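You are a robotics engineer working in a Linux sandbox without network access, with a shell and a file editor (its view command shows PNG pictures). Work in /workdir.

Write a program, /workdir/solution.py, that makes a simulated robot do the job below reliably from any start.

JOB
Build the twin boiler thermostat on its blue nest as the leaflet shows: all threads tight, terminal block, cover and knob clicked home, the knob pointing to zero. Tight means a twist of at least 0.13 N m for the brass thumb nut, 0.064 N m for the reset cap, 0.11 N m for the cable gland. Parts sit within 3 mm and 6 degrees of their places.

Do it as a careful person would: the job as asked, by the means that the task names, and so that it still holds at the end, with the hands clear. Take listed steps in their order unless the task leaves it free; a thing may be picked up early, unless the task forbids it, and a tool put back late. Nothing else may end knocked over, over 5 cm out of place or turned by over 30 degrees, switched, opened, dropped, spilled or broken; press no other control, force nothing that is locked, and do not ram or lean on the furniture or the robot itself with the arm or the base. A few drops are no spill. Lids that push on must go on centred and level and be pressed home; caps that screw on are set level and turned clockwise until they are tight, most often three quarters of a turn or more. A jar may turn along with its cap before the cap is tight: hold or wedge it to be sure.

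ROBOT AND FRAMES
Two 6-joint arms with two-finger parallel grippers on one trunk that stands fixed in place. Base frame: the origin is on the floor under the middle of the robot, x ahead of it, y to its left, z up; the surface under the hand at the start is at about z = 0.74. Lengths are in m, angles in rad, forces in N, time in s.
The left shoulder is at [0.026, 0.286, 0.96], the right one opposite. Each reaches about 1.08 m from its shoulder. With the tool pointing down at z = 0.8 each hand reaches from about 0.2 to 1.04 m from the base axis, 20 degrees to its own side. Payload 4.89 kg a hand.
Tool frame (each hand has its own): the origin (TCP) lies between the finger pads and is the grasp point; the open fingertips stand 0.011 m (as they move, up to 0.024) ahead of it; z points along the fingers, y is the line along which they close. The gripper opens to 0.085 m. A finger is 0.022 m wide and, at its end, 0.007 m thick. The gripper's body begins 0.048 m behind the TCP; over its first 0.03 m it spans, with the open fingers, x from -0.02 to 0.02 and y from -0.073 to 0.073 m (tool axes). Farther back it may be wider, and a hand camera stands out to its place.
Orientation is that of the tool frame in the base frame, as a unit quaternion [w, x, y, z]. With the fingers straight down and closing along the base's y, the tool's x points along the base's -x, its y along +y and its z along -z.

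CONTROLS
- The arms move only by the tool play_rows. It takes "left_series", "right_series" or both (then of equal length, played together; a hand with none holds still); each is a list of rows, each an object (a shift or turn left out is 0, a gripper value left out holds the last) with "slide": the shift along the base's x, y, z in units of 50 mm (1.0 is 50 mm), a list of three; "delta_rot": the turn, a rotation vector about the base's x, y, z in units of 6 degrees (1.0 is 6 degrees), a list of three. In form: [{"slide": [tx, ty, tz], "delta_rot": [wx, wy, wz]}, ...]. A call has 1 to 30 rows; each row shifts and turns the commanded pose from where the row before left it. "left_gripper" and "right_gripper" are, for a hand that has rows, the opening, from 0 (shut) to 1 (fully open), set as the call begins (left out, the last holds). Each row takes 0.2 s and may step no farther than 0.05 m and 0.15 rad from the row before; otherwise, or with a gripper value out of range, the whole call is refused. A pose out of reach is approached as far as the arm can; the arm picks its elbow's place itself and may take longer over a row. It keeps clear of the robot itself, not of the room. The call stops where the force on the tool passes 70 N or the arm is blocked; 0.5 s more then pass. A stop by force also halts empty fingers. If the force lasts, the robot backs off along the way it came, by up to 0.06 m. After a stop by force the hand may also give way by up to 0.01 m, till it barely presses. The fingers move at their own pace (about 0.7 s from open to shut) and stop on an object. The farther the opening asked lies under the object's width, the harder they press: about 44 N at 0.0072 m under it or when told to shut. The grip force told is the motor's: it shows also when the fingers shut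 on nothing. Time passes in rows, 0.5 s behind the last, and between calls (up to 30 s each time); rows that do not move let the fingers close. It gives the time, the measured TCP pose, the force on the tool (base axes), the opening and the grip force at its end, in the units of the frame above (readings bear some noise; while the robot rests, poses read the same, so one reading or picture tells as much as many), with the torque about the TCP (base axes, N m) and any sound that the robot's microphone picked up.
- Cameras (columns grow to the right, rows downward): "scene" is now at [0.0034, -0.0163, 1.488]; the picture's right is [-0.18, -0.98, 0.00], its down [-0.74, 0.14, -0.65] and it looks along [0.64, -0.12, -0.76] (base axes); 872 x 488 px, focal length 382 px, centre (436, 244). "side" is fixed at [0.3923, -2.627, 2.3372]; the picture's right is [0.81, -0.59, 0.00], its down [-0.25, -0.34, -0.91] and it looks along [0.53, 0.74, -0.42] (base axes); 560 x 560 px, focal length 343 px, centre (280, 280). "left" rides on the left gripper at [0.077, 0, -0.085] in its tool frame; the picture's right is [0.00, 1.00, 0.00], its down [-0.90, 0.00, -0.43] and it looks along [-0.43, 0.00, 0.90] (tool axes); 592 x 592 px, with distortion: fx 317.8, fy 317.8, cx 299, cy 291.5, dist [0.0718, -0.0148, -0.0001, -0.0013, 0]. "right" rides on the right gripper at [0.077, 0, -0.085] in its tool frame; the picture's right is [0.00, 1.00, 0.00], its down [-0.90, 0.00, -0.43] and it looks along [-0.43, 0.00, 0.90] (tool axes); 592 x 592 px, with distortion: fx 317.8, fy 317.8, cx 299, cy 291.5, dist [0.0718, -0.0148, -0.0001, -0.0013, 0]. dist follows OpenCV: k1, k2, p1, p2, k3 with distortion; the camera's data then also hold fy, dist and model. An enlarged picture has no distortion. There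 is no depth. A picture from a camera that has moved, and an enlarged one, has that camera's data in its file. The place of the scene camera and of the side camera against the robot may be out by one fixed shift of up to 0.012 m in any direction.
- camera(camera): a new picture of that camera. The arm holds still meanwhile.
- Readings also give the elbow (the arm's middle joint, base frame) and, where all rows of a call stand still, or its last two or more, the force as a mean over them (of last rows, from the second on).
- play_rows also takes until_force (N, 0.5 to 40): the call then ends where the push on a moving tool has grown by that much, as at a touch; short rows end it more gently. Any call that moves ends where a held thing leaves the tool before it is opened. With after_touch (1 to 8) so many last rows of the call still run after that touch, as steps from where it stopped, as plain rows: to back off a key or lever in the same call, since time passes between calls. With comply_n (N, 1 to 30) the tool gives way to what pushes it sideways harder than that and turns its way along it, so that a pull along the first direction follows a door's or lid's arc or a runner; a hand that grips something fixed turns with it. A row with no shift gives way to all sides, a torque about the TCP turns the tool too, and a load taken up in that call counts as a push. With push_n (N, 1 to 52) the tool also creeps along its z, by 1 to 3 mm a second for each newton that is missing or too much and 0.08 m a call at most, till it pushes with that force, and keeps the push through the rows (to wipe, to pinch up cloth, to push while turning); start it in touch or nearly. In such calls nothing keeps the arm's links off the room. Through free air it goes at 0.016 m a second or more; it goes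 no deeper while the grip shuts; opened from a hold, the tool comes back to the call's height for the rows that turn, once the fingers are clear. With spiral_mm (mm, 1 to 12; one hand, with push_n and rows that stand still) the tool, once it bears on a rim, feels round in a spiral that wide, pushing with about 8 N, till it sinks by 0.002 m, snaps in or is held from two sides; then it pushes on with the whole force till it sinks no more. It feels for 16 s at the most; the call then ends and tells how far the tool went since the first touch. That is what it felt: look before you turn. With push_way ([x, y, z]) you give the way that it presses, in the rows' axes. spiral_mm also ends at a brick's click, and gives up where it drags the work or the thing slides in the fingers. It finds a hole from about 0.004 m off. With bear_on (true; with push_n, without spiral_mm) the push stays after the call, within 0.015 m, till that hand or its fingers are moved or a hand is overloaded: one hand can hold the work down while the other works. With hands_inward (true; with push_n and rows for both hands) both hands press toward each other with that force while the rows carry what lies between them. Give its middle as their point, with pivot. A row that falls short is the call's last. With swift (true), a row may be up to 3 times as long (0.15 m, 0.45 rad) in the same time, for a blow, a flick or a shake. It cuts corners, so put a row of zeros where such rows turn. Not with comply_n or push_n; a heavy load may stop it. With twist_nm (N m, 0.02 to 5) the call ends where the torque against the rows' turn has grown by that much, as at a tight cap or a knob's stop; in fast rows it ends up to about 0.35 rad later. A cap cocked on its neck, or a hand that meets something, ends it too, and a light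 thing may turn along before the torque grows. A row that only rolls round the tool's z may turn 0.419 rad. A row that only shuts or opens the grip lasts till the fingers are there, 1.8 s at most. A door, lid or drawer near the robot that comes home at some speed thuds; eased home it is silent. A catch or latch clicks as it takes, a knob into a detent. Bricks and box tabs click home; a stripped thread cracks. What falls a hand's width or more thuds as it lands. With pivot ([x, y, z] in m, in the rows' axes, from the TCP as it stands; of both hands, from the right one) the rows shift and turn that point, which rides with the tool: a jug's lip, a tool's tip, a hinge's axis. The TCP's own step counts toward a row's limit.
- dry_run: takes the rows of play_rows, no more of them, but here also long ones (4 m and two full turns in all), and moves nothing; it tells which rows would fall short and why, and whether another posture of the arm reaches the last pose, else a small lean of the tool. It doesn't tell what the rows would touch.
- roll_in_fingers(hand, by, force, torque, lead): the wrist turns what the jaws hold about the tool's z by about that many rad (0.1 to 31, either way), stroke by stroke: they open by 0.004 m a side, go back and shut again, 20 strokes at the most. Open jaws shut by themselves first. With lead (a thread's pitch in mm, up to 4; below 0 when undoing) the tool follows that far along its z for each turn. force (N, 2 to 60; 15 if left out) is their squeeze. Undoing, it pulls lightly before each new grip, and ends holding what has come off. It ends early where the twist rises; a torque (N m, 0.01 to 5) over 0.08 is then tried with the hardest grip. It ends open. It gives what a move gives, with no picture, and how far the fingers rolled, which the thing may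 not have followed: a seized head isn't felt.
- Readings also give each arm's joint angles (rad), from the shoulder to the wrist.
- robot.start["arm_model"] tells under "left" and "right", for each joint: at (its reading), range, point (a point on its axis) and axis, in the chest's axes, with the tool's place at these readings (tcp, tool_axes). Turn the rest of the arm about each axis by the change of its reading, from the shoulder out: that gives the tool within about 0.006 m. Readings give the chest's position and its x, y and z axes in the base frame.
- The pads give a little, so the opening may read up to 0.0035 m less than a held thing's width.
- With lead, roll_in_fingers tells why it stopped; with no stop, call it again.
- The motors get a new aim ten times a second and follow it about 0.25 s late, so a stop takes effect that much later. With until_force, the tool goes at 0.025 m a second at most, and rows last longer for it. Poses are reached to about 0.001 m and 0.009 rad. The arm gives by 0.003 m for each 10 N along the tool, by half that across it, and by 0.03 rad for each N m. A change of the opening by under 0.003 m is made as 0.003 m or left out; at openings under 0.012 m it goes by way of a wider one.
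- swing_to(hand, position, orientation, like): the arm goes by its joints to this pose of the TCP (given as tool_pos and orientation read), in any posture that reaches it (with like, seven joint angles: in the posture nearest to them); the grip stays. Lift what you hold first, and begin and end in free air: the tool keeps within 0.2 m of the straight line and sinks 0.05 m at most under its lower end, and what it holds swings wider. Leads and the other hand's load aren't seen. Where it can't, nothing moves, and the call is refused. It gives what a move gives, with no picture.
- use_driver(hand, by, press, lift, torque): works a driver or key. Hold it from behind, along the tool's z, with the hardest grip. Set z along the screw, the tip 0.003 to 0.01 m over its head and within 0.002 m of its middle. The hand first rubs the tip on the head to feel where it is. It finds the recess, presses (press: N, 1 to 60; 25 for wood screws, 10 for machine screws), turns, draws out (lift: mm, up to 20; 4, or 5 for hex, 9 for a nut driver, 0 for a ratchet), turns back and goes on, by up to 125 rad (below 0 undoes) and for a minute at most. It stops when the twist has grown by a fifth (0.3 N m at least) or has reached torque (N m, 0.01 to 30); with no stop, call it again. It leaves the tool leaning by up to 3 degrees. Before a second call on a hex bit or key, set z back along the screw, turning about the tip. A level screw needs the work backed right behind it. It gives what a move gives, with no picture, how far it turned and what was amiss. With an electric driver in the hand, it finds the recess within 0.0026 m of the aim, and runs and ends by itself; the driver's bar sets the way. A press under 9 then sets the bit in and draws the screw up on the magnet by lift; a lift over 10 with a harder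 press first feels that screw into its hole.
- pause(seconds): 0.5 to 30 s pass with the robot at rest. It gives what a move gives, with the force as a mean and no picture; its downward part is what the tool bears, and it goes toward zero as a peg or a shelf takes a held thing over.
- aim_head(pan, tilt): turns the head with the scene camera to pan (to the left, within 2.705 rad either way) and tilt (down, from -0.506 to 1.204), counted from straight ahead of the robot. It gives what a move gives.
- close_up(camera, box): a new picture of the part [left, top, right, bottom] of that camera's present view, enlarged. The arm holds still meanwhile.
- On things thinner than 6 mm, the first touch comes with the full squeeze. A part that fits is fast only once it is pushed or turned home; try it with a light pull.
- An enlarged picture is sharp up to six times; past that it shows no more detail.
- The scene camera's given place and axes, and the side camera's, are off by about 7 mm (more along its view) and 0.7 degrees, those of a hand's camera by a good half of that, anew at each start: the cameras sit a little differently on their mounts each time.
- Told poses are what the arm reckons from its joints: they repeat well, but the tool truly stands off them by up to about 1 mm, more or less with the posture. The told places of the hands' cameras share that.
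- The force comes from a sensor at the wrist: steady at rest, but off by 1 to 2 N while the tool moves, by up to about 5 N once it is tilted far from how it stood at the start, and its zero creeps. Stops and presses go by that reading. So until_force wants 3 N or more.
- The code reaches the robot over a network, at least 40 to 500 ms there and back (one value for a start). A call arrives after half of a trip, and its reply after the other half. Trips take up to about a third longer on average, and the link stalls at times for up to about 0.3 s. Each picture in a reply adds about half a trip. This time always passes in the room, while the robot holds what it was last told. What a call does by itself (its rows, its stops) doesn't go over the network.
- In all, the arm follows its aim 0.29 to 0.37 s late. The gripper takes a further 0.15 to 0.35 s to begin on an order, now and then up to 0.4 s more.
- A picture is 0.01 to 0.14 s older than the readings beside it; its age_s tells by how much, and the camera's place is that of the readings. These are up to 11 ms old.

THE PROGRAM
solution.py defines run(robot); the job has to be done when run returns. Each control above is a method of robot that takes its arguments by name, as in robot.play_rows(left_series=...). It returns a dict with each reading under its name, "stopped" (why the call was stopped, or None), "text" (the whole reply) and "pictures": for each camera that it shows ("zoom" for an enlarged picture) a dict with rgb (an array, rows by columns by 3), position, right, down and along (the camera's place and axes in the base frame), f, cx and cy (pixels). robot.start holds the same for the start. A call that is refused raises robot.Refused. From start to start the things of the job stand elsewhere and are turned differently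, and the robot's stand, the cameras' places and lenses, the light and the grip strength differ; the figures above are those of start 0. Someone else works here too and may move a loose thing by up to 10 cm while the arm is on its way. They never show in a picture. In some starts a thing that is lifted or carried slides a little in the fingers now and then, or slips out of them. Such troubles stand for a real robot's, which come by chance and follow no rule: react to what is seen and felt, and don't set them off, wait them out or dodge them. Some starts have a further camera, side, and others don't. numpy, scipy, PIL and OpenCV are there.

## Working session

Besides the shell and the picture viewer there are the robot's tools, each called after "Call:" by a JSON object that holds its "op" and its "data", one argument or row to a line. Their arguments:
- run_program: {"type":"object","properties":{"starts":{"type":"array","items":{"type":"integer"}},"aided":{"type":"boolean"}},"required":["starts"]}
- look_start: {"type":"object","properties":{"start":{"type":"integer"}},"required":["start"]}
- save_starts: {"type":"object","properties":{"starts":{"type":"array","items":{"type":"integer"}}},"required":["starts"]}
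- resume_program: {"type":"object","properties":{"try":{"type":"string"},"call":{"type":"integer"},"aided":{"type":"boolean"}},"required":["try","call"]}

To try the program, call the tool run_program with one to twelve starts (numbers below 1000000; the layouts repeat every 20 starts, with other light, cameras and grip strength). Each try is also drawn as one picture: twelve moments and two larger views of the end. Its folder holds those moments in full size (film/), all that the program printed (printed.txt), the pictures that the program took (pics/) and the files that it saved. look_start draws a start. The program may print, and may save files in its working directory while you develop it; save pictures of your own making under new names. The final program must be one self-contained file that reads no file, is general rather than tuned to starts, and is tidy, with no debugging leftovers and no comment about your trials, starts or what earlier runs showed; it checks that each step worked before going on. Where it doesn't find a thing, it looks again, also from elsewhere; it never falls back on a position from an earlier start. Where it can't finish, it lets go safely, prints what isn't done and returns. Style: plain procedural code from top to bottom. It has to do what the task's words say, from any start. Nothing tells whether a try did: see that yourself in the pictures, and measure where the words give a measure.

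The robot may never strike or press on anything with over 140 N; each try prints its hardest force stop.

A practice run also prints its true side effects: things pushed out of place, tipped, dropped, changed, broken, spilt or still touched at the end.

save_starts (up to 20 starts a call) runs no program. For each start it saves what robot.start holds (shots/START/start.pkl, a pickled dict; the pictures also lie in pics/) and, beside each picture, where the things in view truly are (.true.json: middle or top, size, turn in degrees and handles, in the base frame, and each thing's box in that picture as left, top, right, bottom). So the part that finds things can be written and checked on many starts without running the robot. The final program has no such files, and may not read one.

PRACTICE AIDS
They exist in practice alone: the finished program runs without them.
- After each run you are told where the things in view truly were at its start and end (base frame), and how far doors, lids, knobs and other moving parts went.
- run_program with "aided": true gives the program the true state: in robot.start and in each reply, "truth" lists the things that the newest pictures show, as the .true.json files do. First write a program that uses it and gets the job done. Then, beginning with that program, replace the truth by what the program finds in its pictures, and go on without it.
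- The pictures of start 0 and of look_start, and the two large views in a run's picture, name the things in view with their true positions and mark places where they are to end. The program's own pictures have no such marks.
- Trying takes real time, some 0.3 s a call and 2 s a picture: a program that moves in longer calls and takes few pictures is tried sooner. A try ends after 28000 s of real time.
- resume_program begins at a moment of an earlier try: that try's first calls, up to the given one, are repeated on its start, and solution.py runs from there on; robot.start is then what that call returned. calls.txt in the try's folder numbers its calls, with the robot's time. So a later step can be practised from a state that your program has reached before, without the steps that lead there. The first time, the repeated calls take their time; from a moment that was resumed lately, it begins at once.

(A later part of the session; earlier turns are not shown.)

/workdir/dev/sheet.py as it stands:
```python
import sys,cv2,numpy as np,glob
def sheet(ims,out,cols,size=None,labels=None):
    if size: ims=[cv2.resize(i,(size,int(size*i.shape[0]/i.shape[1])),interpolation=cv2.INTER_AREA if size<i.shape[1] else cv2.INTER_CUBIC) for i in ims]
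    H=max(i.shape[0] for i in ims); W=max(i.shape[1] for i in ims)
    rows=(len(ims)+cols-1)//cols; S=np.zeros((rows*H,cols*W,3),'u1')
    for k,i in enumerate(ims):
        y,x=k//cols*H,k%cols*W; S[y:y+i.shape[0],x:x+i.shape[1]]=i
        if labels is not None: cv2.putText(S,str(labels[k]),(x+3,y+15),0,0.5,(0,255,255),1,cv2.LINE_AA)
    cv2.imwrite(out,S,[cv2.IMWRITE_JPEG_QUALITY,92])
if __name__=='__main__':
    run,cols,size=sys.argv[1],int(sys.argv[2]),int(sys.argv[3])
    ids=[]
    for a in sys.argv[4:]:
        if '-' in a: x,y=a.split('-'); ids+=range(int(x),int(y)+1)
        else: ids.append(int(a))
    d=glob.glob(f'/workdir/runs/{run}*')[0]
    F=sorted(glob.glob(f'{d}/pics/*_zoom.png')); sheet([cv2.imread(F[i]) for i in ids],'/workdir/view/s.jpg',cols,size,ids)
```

```bash
cd /workdir; grep -n "knob" runs/023_start75/printed.txt | cut -c1-190 | head -120
```

```text
79:  [733 t1398 r2348] knob [319.  24.  10.] up[ 0. -0.  1.] right w28 z10.1 30>60 way1.0 to [330. 130.  15.] up[1. 0. 0.] 13s
80:  [753 t1442 r2406] knob [329. 128.  14.] up[ 0.99  0.15 -0.01] right w28 z10.8 46>45 way1.0 to [460. 140.  11.] up[0. 0. 1.] 11s
81:      in hand knob True scores [] pads[-0.11 -0.07  0.59] r[-0.08 -6.2   0.06] n841 gap28.8
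82:  [772 t1482 r2458] knob [460. 139.  11.] up[ 0. -0.  1.] right w28 z10.1 30>60 way1.0 to [330. 130.  15.] up[1. 0. 0.] 10s
83:  [791 t1520 r2511] knob [330. 128.  14.] up[ 0.99  0.15 -0.01] right w28 z10.8 46>45 way1.0 to [460. 140.  11.] up[0. 0. 1.] 12s
84:  [810 t1560 r2566] knob [460. 139.  11.] up[ 0. -0.  1.] right w28 z10.1 30>60 way1.0 to [330. 130.  15.] up[1. 0. 0.] 10s
85:  [829 t1598 r2620] knob [330. 127.  14.] up[ 0.98 -0.18 -0.01] right w28 z10.8 47>45 way1.0 to [460. 140.  11.] up[0. 0. 1.] 11s
86:  [848 t1636 r2671] knob [460. 138.  11.] up[ 0. -0.  1.] right w28 z10.1 30>60 way1.0 to [330. 130.  15.] up[1. 0. 0.] 10s
87:  [867 t1672 r2723] knob [330. 132.  15.] up[ 0.98  0.19 -0.01] right w28 z10.8 47>45 way1.0 to [460. 140.  11.] up[0. 0. 1.] 11s
88:  [886 t1711 r2777] knob [460. 138.  11.] up[ 0. -0.  1.] right w28 z10.1 30>60 way1.0 to [330. 130.  15.] up[1. 0. 0.] 11s
89:      in hand knob True scores [] pads[-0.3  -0.18  0.32] r[-0.04 -4.44 -0.57] n802 gap28.8
90:  [905 t1749 r2830] knob [329. 133.  14.] up[ 0.98 -0.18 -0.01] right w28 z10.8 47>45 way1.0 to [460. 140.  11.] up[0. 0. 1.] 12s
91:  [924 t1789 r2883] knob [460. 138.  11.] up[0. 0. 1.] right w28 z10.1 30>60 way1.0 to [330. 130.  15.] up[1. 0. 0.] 10s
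92:  [943 t1827 r2939] knob [330. 130.  15.] up[ 0.98  0.17 -0.01] right w28 z10.8 46>45 way1.0 to [460. 140.  11.] up[0. 0. 1.] 13s
93:    [945 t1842 r2950] TAKE FAILED knob replan
94:  [945 t1842 r2960] knob [329. 130.  14.] up[1.   0.02 0.  ] right w28 z10.1 60>30 way1.0 to [460. 140.  11.] up[0. 0. 1.] 11s
95:  [964 t1879 r3012] knob [460. 139.  11.] up[ 0. -0.  1.] right w28 z10.1 30>60 way1.0 to [330. 130.  15.] up[1. 0. 0.] 10s
96:  [983 t1916 r3061] knob [330. 128.  14.] up[ 0.99  0.15 -0.01] right w28 z10.8 46>45 way1.0 to [460. 140.  11.] up[0. 0. 1.] 11s
98:    [993 t1942 r3084] PUT FAILED knob held
99:    [993 t1942 r3084] SET ASIDE knob gap0.0
100:    [996 t1948 r3088] LOOK FOR knob [413. 135.  92.] up[ 0.42 -0.44  0.79] tumbled
101:      search knob 1s None
102:      search knob anyhow 3s e0.63 c0.56 [271. 202.  14.] up[-0.54 -0.84 -0.01]
104:  [1002 t1963 r3117] knob [271. 202.  14.] up[-0.61 -0.79 -0.  ] right w29 z7.1 61>30 way1.0 to [330. 130.  11.] up[0. 0. 1.] 12s
105:  [1021 t2007 r3168] knob [330. 128.  11.] up[0. 0. 1.] right w28 z7.4 7>57 way1.0 to [322. 130.  18.] up[0.9  0.   0.44] 10s
106:    [1030 t2030 r3187] TAKE FAILED knob held
107:    [1030 t2030 r3187] SET ASIDE knob gap0.0
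108:    [1033 t2035 r3191] LOOK FOR knob [330. 131.  80.] up[-0.   -0.01  1.  ] tumbled
109:      search knob 1s e0.67 c0.50 [319. 120.  10.] up[0.01 0.01 1.  ]
110:      search knob anyhow 3s e0.67 c0.50 [319. 120.  10.] up[0.01 0.01 1.  ]
112:  [1039 t2048 r3215] knob [319. 120.  11.] up[0. 0. 1.] right w28 z7.4 7>57 way1.0 to [322. 130.  18.] up[0.9  0.   0.44] 9s
113:  [1060 t2100 r3272] knob [333. 130.  14.] up[ 0.99  0.16 -0.01] right w28 z10.8 46>45 way1.0 to [460. 140.  11.] up[0. 0. 1.] 11s
114:      in hand knob True scores [] pads[ 0.93 -0.28  0.26] r[-0.16 -1.6  -0.07] n848 gap28.5
115:  [1079 t2139 r3323] knob [460. 139.  11.] up[ 0. -0.  1.] right w28 z10.1 30>60 way1.0 to [330. 130.  15.] up[1. 0. 0.] 10s
116:  [1098 t2177 r3373] knob [329. 128.  14.] up[ 0.99  0.15 -0.01] right w28 z10.8 46>45 way1.0 to [460. 140.  11.] up[0. 0. 1.] 11s
118:    [1108 t2203 r3395] PUT FAILED knob held
119:    [1108 t2203 r3395] SET ASIDE knob gap0.0
120:    [1111 t2208 r3398] LOOK FOR knob [386. 132.  93.] up[ 0.7  -0.48  0.53] tumbled
121:      search knob 1s e0.55 c0.52 [406. 164.  10.] up[0.01 0.02 1.  ]
122:      search knob anyhow 3s e0.68 c0.57 [406. 164.  10.] up[ 0.01  0.   -1.  ]
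124:  [1117 t2226 r3430] knob [406. 164.  11.] up[ 0.03  0.   -1.  ] right w28 z11.5 47>45 way1.0 to [460.  -0.  15.] up[-1.  0.  0.] 14s
125:    [1119 t2249 r3445] TAKE FAILED knob replan
126:  [1119 t2249 r3460] knob [405. 161.  10.] up[-0.02  0.   -1.  ] right w28 z11.5 44>45 way1.0 to [460.  -0.  15.] up[-1.  0.  0.] 14s
127:  [1138 t2290 r3510] knob [459.   0.  15.] up[-1.  0.  0.] right w28 z10.1 60>30 way1.0 to [460. 140.  11.] up[0. 0. 1.] 10s
128:    [1140 t2307 r3521] TAKE FAILED knob replan
129:Not done: knob
```

```bash
cd /workdir; for s in 72 73 74 75 76 77 78; do echo "=== $s"; grep -vE "insert .* True .*calls1$|tighten|screw .* True|to SEAT|to rack|^calibrate|in hand .* True|knob" runs/023_start$s/printed.txt | cut -c1-170 | head -48; done
```

```text
=== 72
      search sensor 13s e0.46 c0.58 [-463.    6.   13.] up[ 0.98 -0.13  0.17]
      search sensor 14s e0.40 c0.57 [-408.  240.   17.] up[0.97 0.01 0.22]
[43 t91 r267] surveyed True missing [] rss 234 nest [ 0.61 -0.47  0.74] -134.9
    [66 t177 r375] TAKE FAILED sensor replan
    [116 t293 r510] TAKE FAILED sensor replan
    [347 t709 r1045] PRESS ON terminal
  [481 t1018 r1667] cover [440.  78.  29.] up[-0.  1. -0.] right w71 z35.6 45>45 way1.0 to [350. 150.  88.] up[-1.  0.  0.] 9s
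  [500 t1066 r1729] cover [351. 150.  88.] up[-1.  0.  0.] right w58 z63.1 45>45 way1.0 to [460.  80.  38.] up[0. 0. 1.] 15s
    [530 t1135 r1797] PUT FAILED cover held
    [530 t1135 r1797] SET ASIDE cover gap58.1
    [550 t1176 r1846] TAKE FAILED cover held
    [550 t1176 r1846] SET ASIDE cover gap40.5
    [553 t1182 r1850] LOOK FOR cover [460.  79. 108.] up[-0.  0.  1.] tumbled
      search cover 3s e0.64 c0.94 [435. 140.  29.] up[ 0.    1.   -0.01]
      search cover anyhow 9s e0.64 c0.94 [435. 140.  29.] up[ 0.    1.   -0.01]
    [561 t1202 r1881] -> [435. 140.  29.] up[ 0.  1. -0.]
  [561 t1202 r1890] cover [435. 140.  29.] up[ 0.  1. -0.] right w71 z35.6 45>45 way1.0 to [460.  80.  88.] up[1. 0. 0.] 9s
  [580 t1260 r1955] cover [458.  81.  88.] up[ 1.  0. -0.] right w58 z63.1 45>45 way1.0 to [220. 150.  38.] up[0. 0. 1.] 9s
    [618 t1353 r2058] PUT FAILED cover held
    [618 t1353 r2058] SET ASIDE cover gap58.1
  [651 t1426 r2174] gland [  3. 100.  11.] up[ 1.   -0.   -0.02] right w23 z20.5 14>14 way1.0 to [220. 150.  13.] up[ 1.    0.   -0.02] 10s
  [670 t1470 r2227] gland [216. 150.  12.] up[ 1.   -0.   -0.03] right w23 z11.1 46>45 way1.0 to gland ring 11s
    [677 t1493 r2243] TAKE FAILED gland lost
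    [677 t1493 r2243] LOOK FOR gland [216. 149.  11.] up[ 1.   -0.   -0.05] 
    [685 t1512 r2260] -> [217. 150.  12.] up[ 0.97 -0.25 -0.  ]
  [685 t1512 r2270] gland [217. 150.  12.] up[ 0.97 -0.25 -0.  ] right w23 z11.1 45>45 way1.0 to gland ring 10s
    [717 t1580 r2342] PUT FAILED gland held
    [717 t1580 r2342] SET ASIDE gland gap22.4
The thermostat is built.
[860 t1879 r2966] end rss 292
=== 73
      search blade 6s e0.48 c0.85 [-224.  145.    5.] up[0.01 0.01 1.  ]
      search spring 7s e0.49 c0.89 [ 98. 115.   7.] up[0. 0. 1.]
      search chassis 29s e0.47 c0.86 [-235. -125.   43.] up[-0.  0.  1.]
      search sensor 16s e0.49 c0.57 [-445.  -60.   11.] up[ 0.97 -0.15  0.21]
[51 t84 r346] surveyed True missing [] rss 253 nest [ 0.62 -0.    0.74] -90.0
  [51 t84 r349] pin [-50. -46.  10.] up[-0.01  0.    1.  ] left w12 z14.3 6>7 way1.0 to pin cups 3s
  [283 t474 r842] blade [-224.  145.    5.] up[0.01 0.01 1.  ] left w44 z4.6 6>7 way1.0 to [-210.  -30.    4.] up[0. 0. 1.] 7s
  [387 t626 r1060] bridge [-24.  78.  18.] up[-0.   -0.01  1.  ] left w54 z14.8 14>15 way1.0 to [-450.   90.   18.] up[0. 0. 1.] 15s
  [551 t957 r1718] cover [312.  77.  29.] up[ 0.  1. -0.] right w71 z35.6 45>45 way1.0 to [330. 140.  88.] up[1. 0. 0.] 10s
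  [571 t1001 r1769] cover [329. 140.  88.] up[ 1. -0.  0.] right w58 z63.1 45>45 way1.0 to [410.  30.  38.] up[0. 0. 1.] 10s
  [612 t1079 r1884] gland [112.  74.  12.] up[ 1.   -0.   -0.02] right w23 z12.8 34>60 way1.0 to gland ring 8s
The thermostat is built.
[755 t1341 r2367] end rss 253
=== 74
      search sensor 17s e0.49 c0.38 [ 31. 173.  11.] up[0.96 0.17 0.23]
      search sensor 14s e0.44 c0.48 [-214.  147.   12.] up[ 0.98 -0.    0.21]
[53 t106 r340] surveyed True missing [] rss 253 nest [ 0.72 -0.05  0.74] -90.0
  [117 t252 r506] sensor [-214.  147.   12.] up[ 0.98 -0.    0.21] left w36 z67.4 3>1 way1.0 to [-100. -130.   12.] up[0.97 0.   0.23] 5s
  [220 t430 r748] pin [-203.   45.   10.] up[-0.   -0.01  1.  ] left w12 z8.0 15>15 way1.0 to [-100. -130.   10.] up[0. 0. 1.] 5s
  [302 t555 r891] NO PLAN blade [-262.   42.    4.] up[ 0. -0.  1.] 0s
    [302 t555 r891] LOOK FOR blade [-262.   42.    4.] up[ 0. -0.  1.] 
      search blade 1s e0.58 c0.85 [-262.   43.    5.] up[ 0.   -0.02  1.  ]
      search blade anyhow 5s e0.58 c0.85 [-262.   43.    5.] up[ 0.   -0.02  1.  ]
    [310 t575 r917] -> [-262.   43.    4.] up[-0.  0.  1.]
  [310 t575 r927] blade [-262.   43.    4.] up[-0.  0.  1.] left w44 z11.2 45>45 way0.7 to [-230.  -30.    4.] up[0. 0. 1.] 10s
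    [331 t624 r972] TAKE FAILED blade replan
  [554 t1044 r1726] cover [296. 207.  29.] up[0.   1.   0.01] right w71 z35.6 45>45 way1.0 to [160. 130.  88.] up[1. 0. 0.] 17s
  [573 t1085 r1775] cover [160. 130.  88.] up[ 1.  0. -0.] right w58 z63.1 45>45 way1.0 to [160. 130.  38.] up[0. 0. 1.] 9s
  [614 t1168 r1895] gland [326. -16.  11.] up[ 0.51 -0.86 -0.02] right w23 z11.1 46>45 way1.0 to gland ring 9s
The thermostat is built.
[761 t1448 r2414] end rss 253
=== 75
      search sensor 14s e0.48 c0.59 [ 28. 102.  11.] up[0.97 0.03 0.22]
[53 t102 r352] surveyed True missing [] rss 252 nest [0.77 0.1  0.74] -90.0
    [63 t150 r388] TAKE FAILED chassis held
    [63 t150 r388] SET ASIDE chassis gap31.6
    [66 t155 r392] LOOK FOR chassis [-228. -169.  110.] up[-0.03  0.16  0.99] tumbled
      search chassis 2s e0.59 c0.89 [-236. -183.   38.] up[-0.02  0.15  0.99]
      search chassis anyhow 15s e0.59 c0.89 [-236. -183.   38.] up[-0.02  0.15  0.99]
    [74 t169 r423] -> [-236. -183.   38.] up[-0.02  0.15  0.99]
    [202 t402 r721] TAKE FAILED deck lost
    [202 t402 r721] LOOK FOR deck [ -80. -175.   15.] up[-0.  0.  1.] 
      search deck 1s e0.71 c0.71 [-130. -127.   15.] up[-0. -0.  1.]
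    [210 t417 r736] -> [-130. -127.   16.] up[0. 0. 1.]
      insert bridge True h[6.94, -0.15] off[-0.47  0.12] calls2
  [521 t971 r1646] cover [320. 134.  29.] up[ 0.  1. -0.] right w71 z35.6 45>45 way1.0 to [450. -90.  88.] up[-1.  0.  0.] 9s
  [541 t1014 r1705] cover [451. -90.  88.] up[-1.  0.  0.] left w58 z63.1 45>45 way1.0 to [-460.   90.   38.] up[0. 0. 1.] 15s
  [583 t1100 r1818] gland [456.  37.  11.] up[ 1.   -0.01 -0.02] right w23 z11.1 46>45 way1.0 to gland ring 6s
      travel failed left bring 1 calls stopped in row 9 (left hand): the held thing left the tool; the commanded pose is now the measured one
    [696 t1318 r2231] PUT FAILED bezel held
    [696 t1318 r2231] SET ASIDE bezel gap32.5
    [699 t1323 r2235] LOOK FOR bezel [-36.  -0. 191.] up[ 0. -0.  1.] tumbled
      search bezel 1s e0.38 c0.50 [79. 87.  3.] up[ 0.02 -0.11  0.99]
      search bezel anyhow 4s e0.66 c0.50 [-41.  10. 153.] up[-0.09  0.04  1.  ]
    [712 t1364 r2274] -> [-41.  10. 153.] up[-0.09  0.04  1.  ]
      travel failed right bring 1 calls stopped in row 12 (right hand): the held thing left the tool; the commanded pose is now the measured one
    [1002 t1963 r3105] -> [271. 202.  14.] up[-0.61 -0.79 -0.  ]
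    [1039 t2048 r3205] -> [319. 120.  11.] up[0. 0. 1.]
      travel failed right bring 1 calls stopped in row 9 (right hand): the held thing left the tool; the commanded pose is now the measured one
    [1117 t2226 r3416] -> [406. 164.  11.] up[ 0.03  0.   -1.  ]
[1141 t2311 r3525] end rss 401
=== 76
      search blade 7s e0.45 c0.59 [-454.  -41.    4.] up[0.   0.01 1.  ]
      search spring 7s e0.48 c0.93 [ 84. 161.   7.] up[ 0.03 -0.03  1.  ]
      search cover 14s e0.48 c0.92 [295.  15.  29.] up[-0.  1. -0.]
      search sensor 15s e0.45 c0.58 [-20. 102.  11.] up[0.96 0.18 0.23]
[53 t106 r357] surveyed True missing [] rss 253 nest [ 0.77 -0.1   0.74] -90.0
  [117 t247 r525] sensor [-20. 102.  11.] up[0.96 0.18 0.23] left w36 z64.2 34>31 way1.0 to [-280.  -30.   12.] up[0.97 0.   0.23] 6s
  [199 t391 r730] deck [-176.   13.   15.] up[-0.    0.01  1.  ] left w44 z3.5 0>0 way1.0 to [-230.  -30.   15.] up[0. 0. 1.] 12s
    [206 t413 r746] TAKE FAILED deck lost
    [206 t413 r746] LOOK FOR deck [-176.   12.   16.] up[-0.  0.  1.] 
      search deck 1s e0.66 c0.68 [-265.   27.   15.] up[-0.    0.01  1.  ]
    [212 t428 r760] -> [-265.   27.   15.] up[-0.  0.  1.]
  [212 t428 r776] deck [-265.   27.   15.] up[-0.  0.  1.] left w44 z9.2 30>30 way1.0 to [-230.  -30.   15.] up[0. 0. 1.] 16s
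      insert blade True h[12.42, 0.42] off[ 0.95 -1.41] calls2
  [380 t707 r1139] terminal [283. 163.   8.] up[ 0.01 -0.01  1.  ] right w16 z6.9 7>7 way1.0 to [420.  30.   8.] up[0. 0. 1.] 10s
    [408 t758 r1183] TAKE FAILED terminal held
    [408 t758 r1183] SET ASIDE terminal gap0.0
    [411 t763 r1186] LOOK FOR terminal [422.  31.  77.] up[-0.  0.  1.] tumbled
      search terminal 1s e0.75 c0.68 [421.  31.   8.] up[-0.02  0.    1.  ]
      search terminal anyhow 2s e0.72 c0.85 [421.  31.   7.] up[-0.02 -0.   -1.  ]
    [417 t778 r1201] -> [421.  31.   8.] up[ 0.  0. -1.]
  [417 t778 r1210] terminal [421.  31.   8.] up[ 0.  0. -1.] right w40 z5.5 45>45 way1.0 to [-10. 140.   8.] up[1. 0. 0.] 9s
  [436 t826 r1262] terminal [-11. 140.   8.] up[-1.  0. -0.] left w40 z10.1 45>45 way1.0 to [-230.  -30.    8.] up[0. 0. 1.] 9s
    [439 t846 r1277] TAKE FAILED terminal replan
  [439 t846 r1285] terminal [-11. 140.   8.] up[-1.  0.  0.] right w40 z10.1 45>45 way1.0 to [420.  30.   8.] up[0. 0. 1.] 9s
    [480 t925 r1378] PRESS ON terminal
  [485 t935 r1412] bridge [  7. -79.  23.] up[0.   0.39 0.92] right w54 z14.5 7>30 way1.0 to [420.  30.  18.] up[0. 0. 1.] 13s
  [651 t1280 r2079] cover [295.  15.  29.] up[-0.  1. -0.] right w71 z35.6 45>45 way1.0 to [370.  50.  88.] up[1. 0. 0.] 10s
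  [670 t1321 r2130] cover [371.  51.  88.] up[1. 0. 0.] right w58 z63.1 45>45 way1.0 to [370.  50.  38.] up[0. 0. 1.] 9s
    [698 t1382 r2196] TAKE FAILED cover held
    [698 t1382 r2196] SET ASIDE cover gap47.3
    [701 t1387 r2201] LOOK FOR cover [371.  50. 108.] up[-0.  0.  1.] tumbled
      search cover 3s e0.62 c0.96 [375.  42.  39.] up[ 0. -0.  1.]
      search cover anyhow 7s e0.62 c0.96 [375.  42.  39.] up[ 0. -0.  1.]
    [707 t1400 r2225] -> [375.  42.  38.] up[ 0. -0.  1.]
  [729 t1455 r2310] gland [ 236. -138.   11.] up[ 1.   -0.01 -0.03] right w23 z17.2 32>60 way1.0 to gland ring 8s
    [737 t1479 r2330] TAKE FAILED gland lost
    [737 t1479 r2330] LOOK FOR gland [ 236. -138.   11.] up[ 1.   -0.01 -0.03] 
      search gland 2s e0.57 c0.93 [ 236. -138.   11.] up[ 1.   -0.   -0.02]
      search gland anyhow 4s e0.57 c0.93 [ 236. -138.   11.] up[ 1.   -0.01 -0.02]
    [746 t1502 r2359] -> [ 236. -138.   13.] up[ 1. -0.  0.]
  [746 t1502 r2367] gland [ 236. -138.   13.] up[ 1. -0.  0.] right w23 z17.2 30>60 way1.0 to gland ring 9s
The thermostat is built.
[924 t1840 r2987] end rss 300
=== 77
      search sensor 10s e0.46 c0.48 [-193.  134.   12.] up[ 0.98 -0.03  0.22]
      search bezel 3s e0.49 c0.50 [-210.   -4.    3.] up[0.03 0.01 1.  ]
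[53 t110 r355] surveyed True missing [] rss 253 nest [ 0.72 -0.05  0.74] -90.0
      travel failed right bring 1 calls stopped in row 9 (right hand): the held thing left the tool; the commanded pose is now the measured one
    [63 t161 r397] PUT FAILED chassis held
    [63 t161 r397] SET ASIDE chassis gap1.5
    [66 t167 r401] LOOK FOR chassis [-112.   47.  138.] up[ 0.07 -0.02  1.  ] tumbled
      search bezel 2s None
      search bezel 1s None
      stock: bezel was [-210.   -4.    3.] up[0.03 0.01 1.  ] now False
      search chassis 3s e0.50 c0.93 [-124.  -89.   33.] up[0.   0.01 1.  ]
      search chassis anyhow 13s e0.50 c0.93 [-124.  -89.   33.] up[-0.    0.01  1.  ]
    [72 t182 r434] -> [-124.  -89.   33.] up[-0. -0.  1.]
    [72 t182 r434] LOOK FOR bezel [-210.   -4.    3.] up[0.03 0.01 1.  ] 
      search spring 0s None
      search spring 0s None
      stock: spring was [-92. -74.   7.] up[0.01 0.01 1.  ] now False
      search bezel 1s None
      search bezel anyhow 7s None
      search spring 1s None
      search spring 1s None
      search bezel 1s None
      search bezel anyhow 4s None
      search spring 2s None
      search spring 1s None
      search bezel 2s e0.62 c0.50 [440. 128.   4.] up[ 0. -0.  1.]
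    [135 t344 r618] -> [440. 128.   4.] up[ 0. -0.  1.]
    [156 t389 r673] LOOK FOR spring [-92. -74.   7.] up[0.01 0.01 1.  ] 
      search spring 0s None
      search spring anyhow 3s e0.42 c0.82 [ -10. -111.    4.] up[ 0.95 -0.32  0.02]
    [163 t410 r694] -> [ -10. -111.    5.] up[ 0.95 -0.32  0.  ]
  [206 t492 r788] sensor [-193.  134.   11.] up[ 0.97 -0.03  0.23] left w36 z67.4 2>1 way1.0 to [-240.  -40.   12.] up[0.97 0.   0.23] 6s
    [316 t689 r1010] TAKE FAILED pin lost
    [316 t689 r1010] LOOK FOR pin [-469. -117.   10.] up[-0.  0.  1.] 
      search pin 1s None
      search pin anyhow 3s e0.64 c0.93 [-502. -200.    6.] up[ 0.69  0.72 -0.04]
    [324 t706 r1028] -> [-502. -200.    6.] up[ 0.69  0.72 -0.  ]
  [324 t706 r1032] pin [-502. -200.    6.] up[ 0.69  0.72 -0.  ] left w12 z10.5 15>1 way1.0 to [-450.   90.    5.] up[0.96 0.   0.28] 4s
  [343 t746 r1075] pin [-452.   90.    5.] up[0.67 0.69 0.26] left w12 z14.6 60>15 way1.0 to pin cups 5s
      insert pin True h[10.89, 0.89] off[-7.59 -2.87] calls2
      stayed pin False  []
    [373 t810 r1137] PUT FAILED pin lost
    [373 t810 r1137] LOOK FOR pin [-385.  -74.   22.] up[-0. -0.  1.] tumbled
      search pin 1s None
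      search pin anyhow 3s e0.58 c0.92 [-379. -100.    6.] up[ 0.94 -0.33 -0.06]
    [381 t830 r1157] -> [-379. -100.    6.] up[ 0.94 -0.33 -0.  ]
  [381 t830 r1162] pin [-379. -100.    6.] up[ 0.94 -0.33 -0.  ] left w12 z10.9 30>14 way1.0 to [-450.   90.    5.] up[0.96 0.   0.28] 5s
  [400 t869 r1199] pin [-449.   87.    5.] up[ 0.91 -0.32  0.27] left w12 z12.9 44>30 way1.0 to pin cups 5s
=== 78
      search blade 10s e0.49 c0.86 [-47. 125.   4.] up[0.01 0.   1.  ]
      search blade 6s e0.48 c0.82 [-443.  147.    4.] up[-0.   -0.03  1.  ]
      search spring 7s e0.48 c0.89 [ 37. 121.   7.] up[ 0.03 -0.02  1.  ]
      search chassis 18s e0.49 c0.89 [-378.  183.   33.] up[-0.  0.  1.]
      search bridge 24s e0.48 c0.82 [ -12. -154.   27.] up[-0.13  0.01  0.99]
      search sensor 15s e0.50 c0.56 [-255.   23.   11.] up[ 0.97 -0.02  0.22]
[53 t118 r345] surveyed True missing [] rss 253 nest [ 0.72 -0.    0.74] -90.0
  [117 t275 r517] sensor [-255.   23.   11.] up[ 0.97 -0.02  0.22] left w36 z68.6 29>2 way1.0 to [-260.  -30.   12.] up[0.97 0.   0.23] 5s
    [166 t376 r637] TAKE FAILED sensor held
    [166 t376 r637] SET ASIDE sensor gap0.0
    [169 t381 r641] LOOK FOR sensor [-270.   80.  113.] up[-0. -0.  1.] tumbled
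      search sensor 1s None
      search sensor anyhow 4s None
    [177 t400 r668] -> [-270.   81.   44.] up[0. 0. 1.]
      travel failed left bring 1 calls stopped in row 17 (left hand): the held thing left the tool; the commanded pose is now the measured one
    [208 t471 r750] PUT FAILED deck held
    [208 t471 r750] SET ASIDE deck gap34.0
    [211 t477 r754] LOOK FOR deck [-83. -13. 173.] up[ 0.   -0.01  1.  ] tumbled
      stock: deck was [-145.  -60.   15.] up[-0.    0.01  1.  ] now [-146.  -61.   15.] up[-0.  0.  1.]
      search deck 1s e0.38 c0.61 [-138.   24.   27.] up[-0.    0.67  0.75]
      search deck anyhow 3s e0.67 c0.90 [-133.   10.   12.] up[-0.   -0.67 -0.75]
    [217 t492 r772] -> [-133.   10.   12.] up[ 0.   -0.67 -0.74]
  [217 t492 r793] deck [-133.   10.   12.] up[ 0.   -0.67 -0.74] left w44 z3.0 12>60 way1.0 to [-450.   60.   24.] up[ 0. -1.  0.] 20s
    [226 t534 r823] TAKE FAILED deck held
    [226 t534 r823] SET ASIDE deck gap32.9
    [229 t539 r829] LOOK FOR deck [-141.   34.  129.] up[-0.   -0.67 -0.75] tumbled
      search deck 2s None
      search deck anyhow 3s e0.64 c0.59 [-116.   88.   24.] up[-0.   -1.    0.01]
    [237 t557 r849] -> [-116.   88.   24.] up[ 0. -1. -0.]
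  [237 t557 r864] deck [-116.   88.   24.] up[ 0. -1. -0.] left w44 z5.0 0>0 way1.0 to [-260.  -30.   24.] up[ 0. -1.  0.] 14s
  [257 t613 r934] deck [-260.  -30.   24.] up[-0. -1.  0.] left w44 z10.1 45>45 way1.0 to [-260.  -30.   16.] up[0. 0. 1.] 16s
  [445 t965 r1345] terminal [121. 112.   8.] up[-0.01  0.    1.  ] right w16 z4.6 1>0 way1.0 to [420. -10.   8.] up[0. 0. 1.] 10s
  [656 t1441 r2227] gland [ 138. -148.   11.] up[ 0.5  -0.86 -0.02] right w23 z11.1 46>45 way1.0 to gland ring 9s
  [717 t1580 r2491] cap [109.  71.   8.] up[ 0.01 -0.01  1.  ] right w21 z6.0 7>7 way1.0 to [420. -10.   8.] up[0. 0. 1.] 7s
The thermostat is built.
[822 t1802 r2902] end rss 253
```

```bash
cd /workdir; cat dev/ov.py; python3 dev/ov.py 023_start76 400 485 | tail -3; grep -nE "^    #4(6[5-9]|7[0-9]|8[0-5]) |insert terminal" runs/023_start76/log.txt | cut -c1-220; ls runs/023_start76/ov | awk -F_ '$1>=400 && $1<=485' | wc -l
```

```text
import sys,glob,cv2,os
sys.path.insert(0,'/workdir/dev')
from sheet import sheet
d=glob.glob(f'/workdir/runs/{sys.argv[1]}*')[0] if not os.path.isdir('/workdir/runs/'+sys.argv[1]) else '/workdir/runs/'+sys.argv[1]
a,b=int(sys.argv[2]),int(sys.argv[3]); pat=sys.argv[4] if len(sys.argv)>4 else ''
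F=[f for f in sorted(glob.glob(d+'/ov/*.jpg')) if a<=int(os.path.basename(f)[:4])<=b and pat in os.path.basename(f)]
F=list({os.path.basename(f)[:4]:f for f in F}.values())
n=len(F); sheet([cv2.imread(f) for f in F],'/workdir/view/s.jpg',4 if n<=12 else 5 if n<=20 else 6 if n<=30 else 8,420 if n<=12 else 360 if n<=20 else 300 if n<=30 else 240)
822:      insert terminal True h[0.04] off[-0.1  -0.47] calls1
893:      insert terminal True h[1.06] off[ 0.36 -0.01] calls1
943:      insert terminal True h[-1.2] off[-0.51 -0.06] calls1
961:    #465 902.4 play_rows {'right_series': 4, 'until_force': 6.0} -> [418.7   29.76  29.16] F[ 0.5 -0.3  0.6] Tz-0.010 gap46.2 g0 e[ 0.82  0.49 -0.38][0.1  0.24 0.33] 
962:    #466 904.1 play_rows {'right_series': 1, 'right_gripper': 0.0} -> [418.8   29.86  29.46] F[ 0.7 -1.   0.4] Tz-0.020 gap40.1 g56 e[ 0.92  0.39 -0.08][ 0.1   0.24 -0.03] 
965:    #468 906.8 play_rows {'right_series': 7} -> [418.51  29.23  98.83] F[ 1.1 -0.4 -0.8] Tz-0.020 gap40.1 g56 e[ 0.82  0.59 -0.38][ 0.1   0.24 -0.03] 
966:    #469 909.8 play_rows {'right_series': 9} -> [ 70.96  -0.92 190.23] F[ 0.4 -0.5 -0.1] Tz-0.020 gap40.1 g56 e[ 0.29  0.42 -0.44][-0.22  0.46 -0.06] 
975:    #472 912.6 play_rows {'right_series': 3} -> [ 71.72   0.59 128.11] F[ 1.4 -0.3 -0.1] Tz-0.010 gap40.1 g56 e[ 0.63  0.2  -0.62][-0.33  0.18  0.02] 
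976:    #473 914.1 play_rows {'right_series': 3, 'until_force': 6.0} -> [ 71.72  -0.01 113.51] F[0.7 0.1 0.2] Tz-0.010 gap40.1 g56 e[ 0.36 -0.01 -0.39][-0.44 -0.11  0.1 ] 
985:    #476 916.5 play_rows {'right_series': 1} -> [ 71.67   0.1  113.67] F[ 1.  -0.5 -0.2] Tz-0.020 gap40.1 g56 e[ 0.16 -0.09 -0.03][-0.56  0.09  0.17] 
986:    #477 918.3 play_rows {'right_series': 5, 'until_force': 8} -> [ 71.77   0.2  106.37] F[ 0.7 -0.5  1.4] Tz-0.010 gap40.1 g56 e[ 0.07 -0.28  8.04][-0.18  0.29  0.23]! {'stopped': 'stopped in row 5 (right hand): the
987:      insert terminal True h[1.07] off[-0.2   0.01] calls1
988:    #478 921.2 play_rows {'right_series': 10, 'push_n': 35} -> [ 71.57   0.3  105.97] F[-7.9 -3.1 33.8] Tz-0.070 gap40.1 g56 e[ 0.1  0.2 -0.4][-0.   -0.16 -0.16]! 
990:    #479 923.6 play_rows {'right_series': 1, 'right_gripper': 0.541} -> [ 71.67   0.8  106.27] F[ 0.7 -0.3  0.2] Tz-0.020 gap45.6 g0 e[ 0.5 -0.1  0.3][0. 0. 0.] 
991:    #480 925.3 play_rows {'right_series': 4} -> [ 71.47  -0.1  158.47] F[ 1.  -0.4 -0.4] Tz-0.020 gap45.6 g0 e[ -0.24   0.89 -17.5 ][0. 0. 0.]! 
994:    #481 927.3 play_rows {'right_series': 2, 'right_gripper': 0.0} -> [ 72.27   1.4  146.77] F[ 0.6 -0.5  0.3] Tz-0.010 gap0.0 g43 e[ 0.72 -0.42  0.  ][-0.   -0.16 -0.  ] 
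995:    #482 930.1 play_rows {'right_series': 9, 'until_force': 6.0} -> [ 72.37   0.6  115.77] F[ 0.8 -1.   1.5] Tz-0.030 gap0.0 g46 e[ 0.64 -0.93  3.  ][0.   0.16 0.  ]! {'stopped': 'stopped in row 9 (right hand): the f
996:    #483 933.4 play_rows {'right_series': 12, 'push_n': 50} -> [ 72.07   0.4  114.57] F[-11.6  -3.9  49.6] Tz0.020 gap0.0 g46 e[-0.2  0.3 -1.2][-0.16 -0.32 -0.  ]! {'heard': 'snap'}
998:    #484 935.1 play_rows {'right_series': 4} -> [ 71.87   0.3  158.97] F[ 1.1 -1.  -0.2] Tz-0.030 gap0.0 g43 e[ -0.1   0.2 -25.6][-0.16  0.16  0.16]! 
61
```

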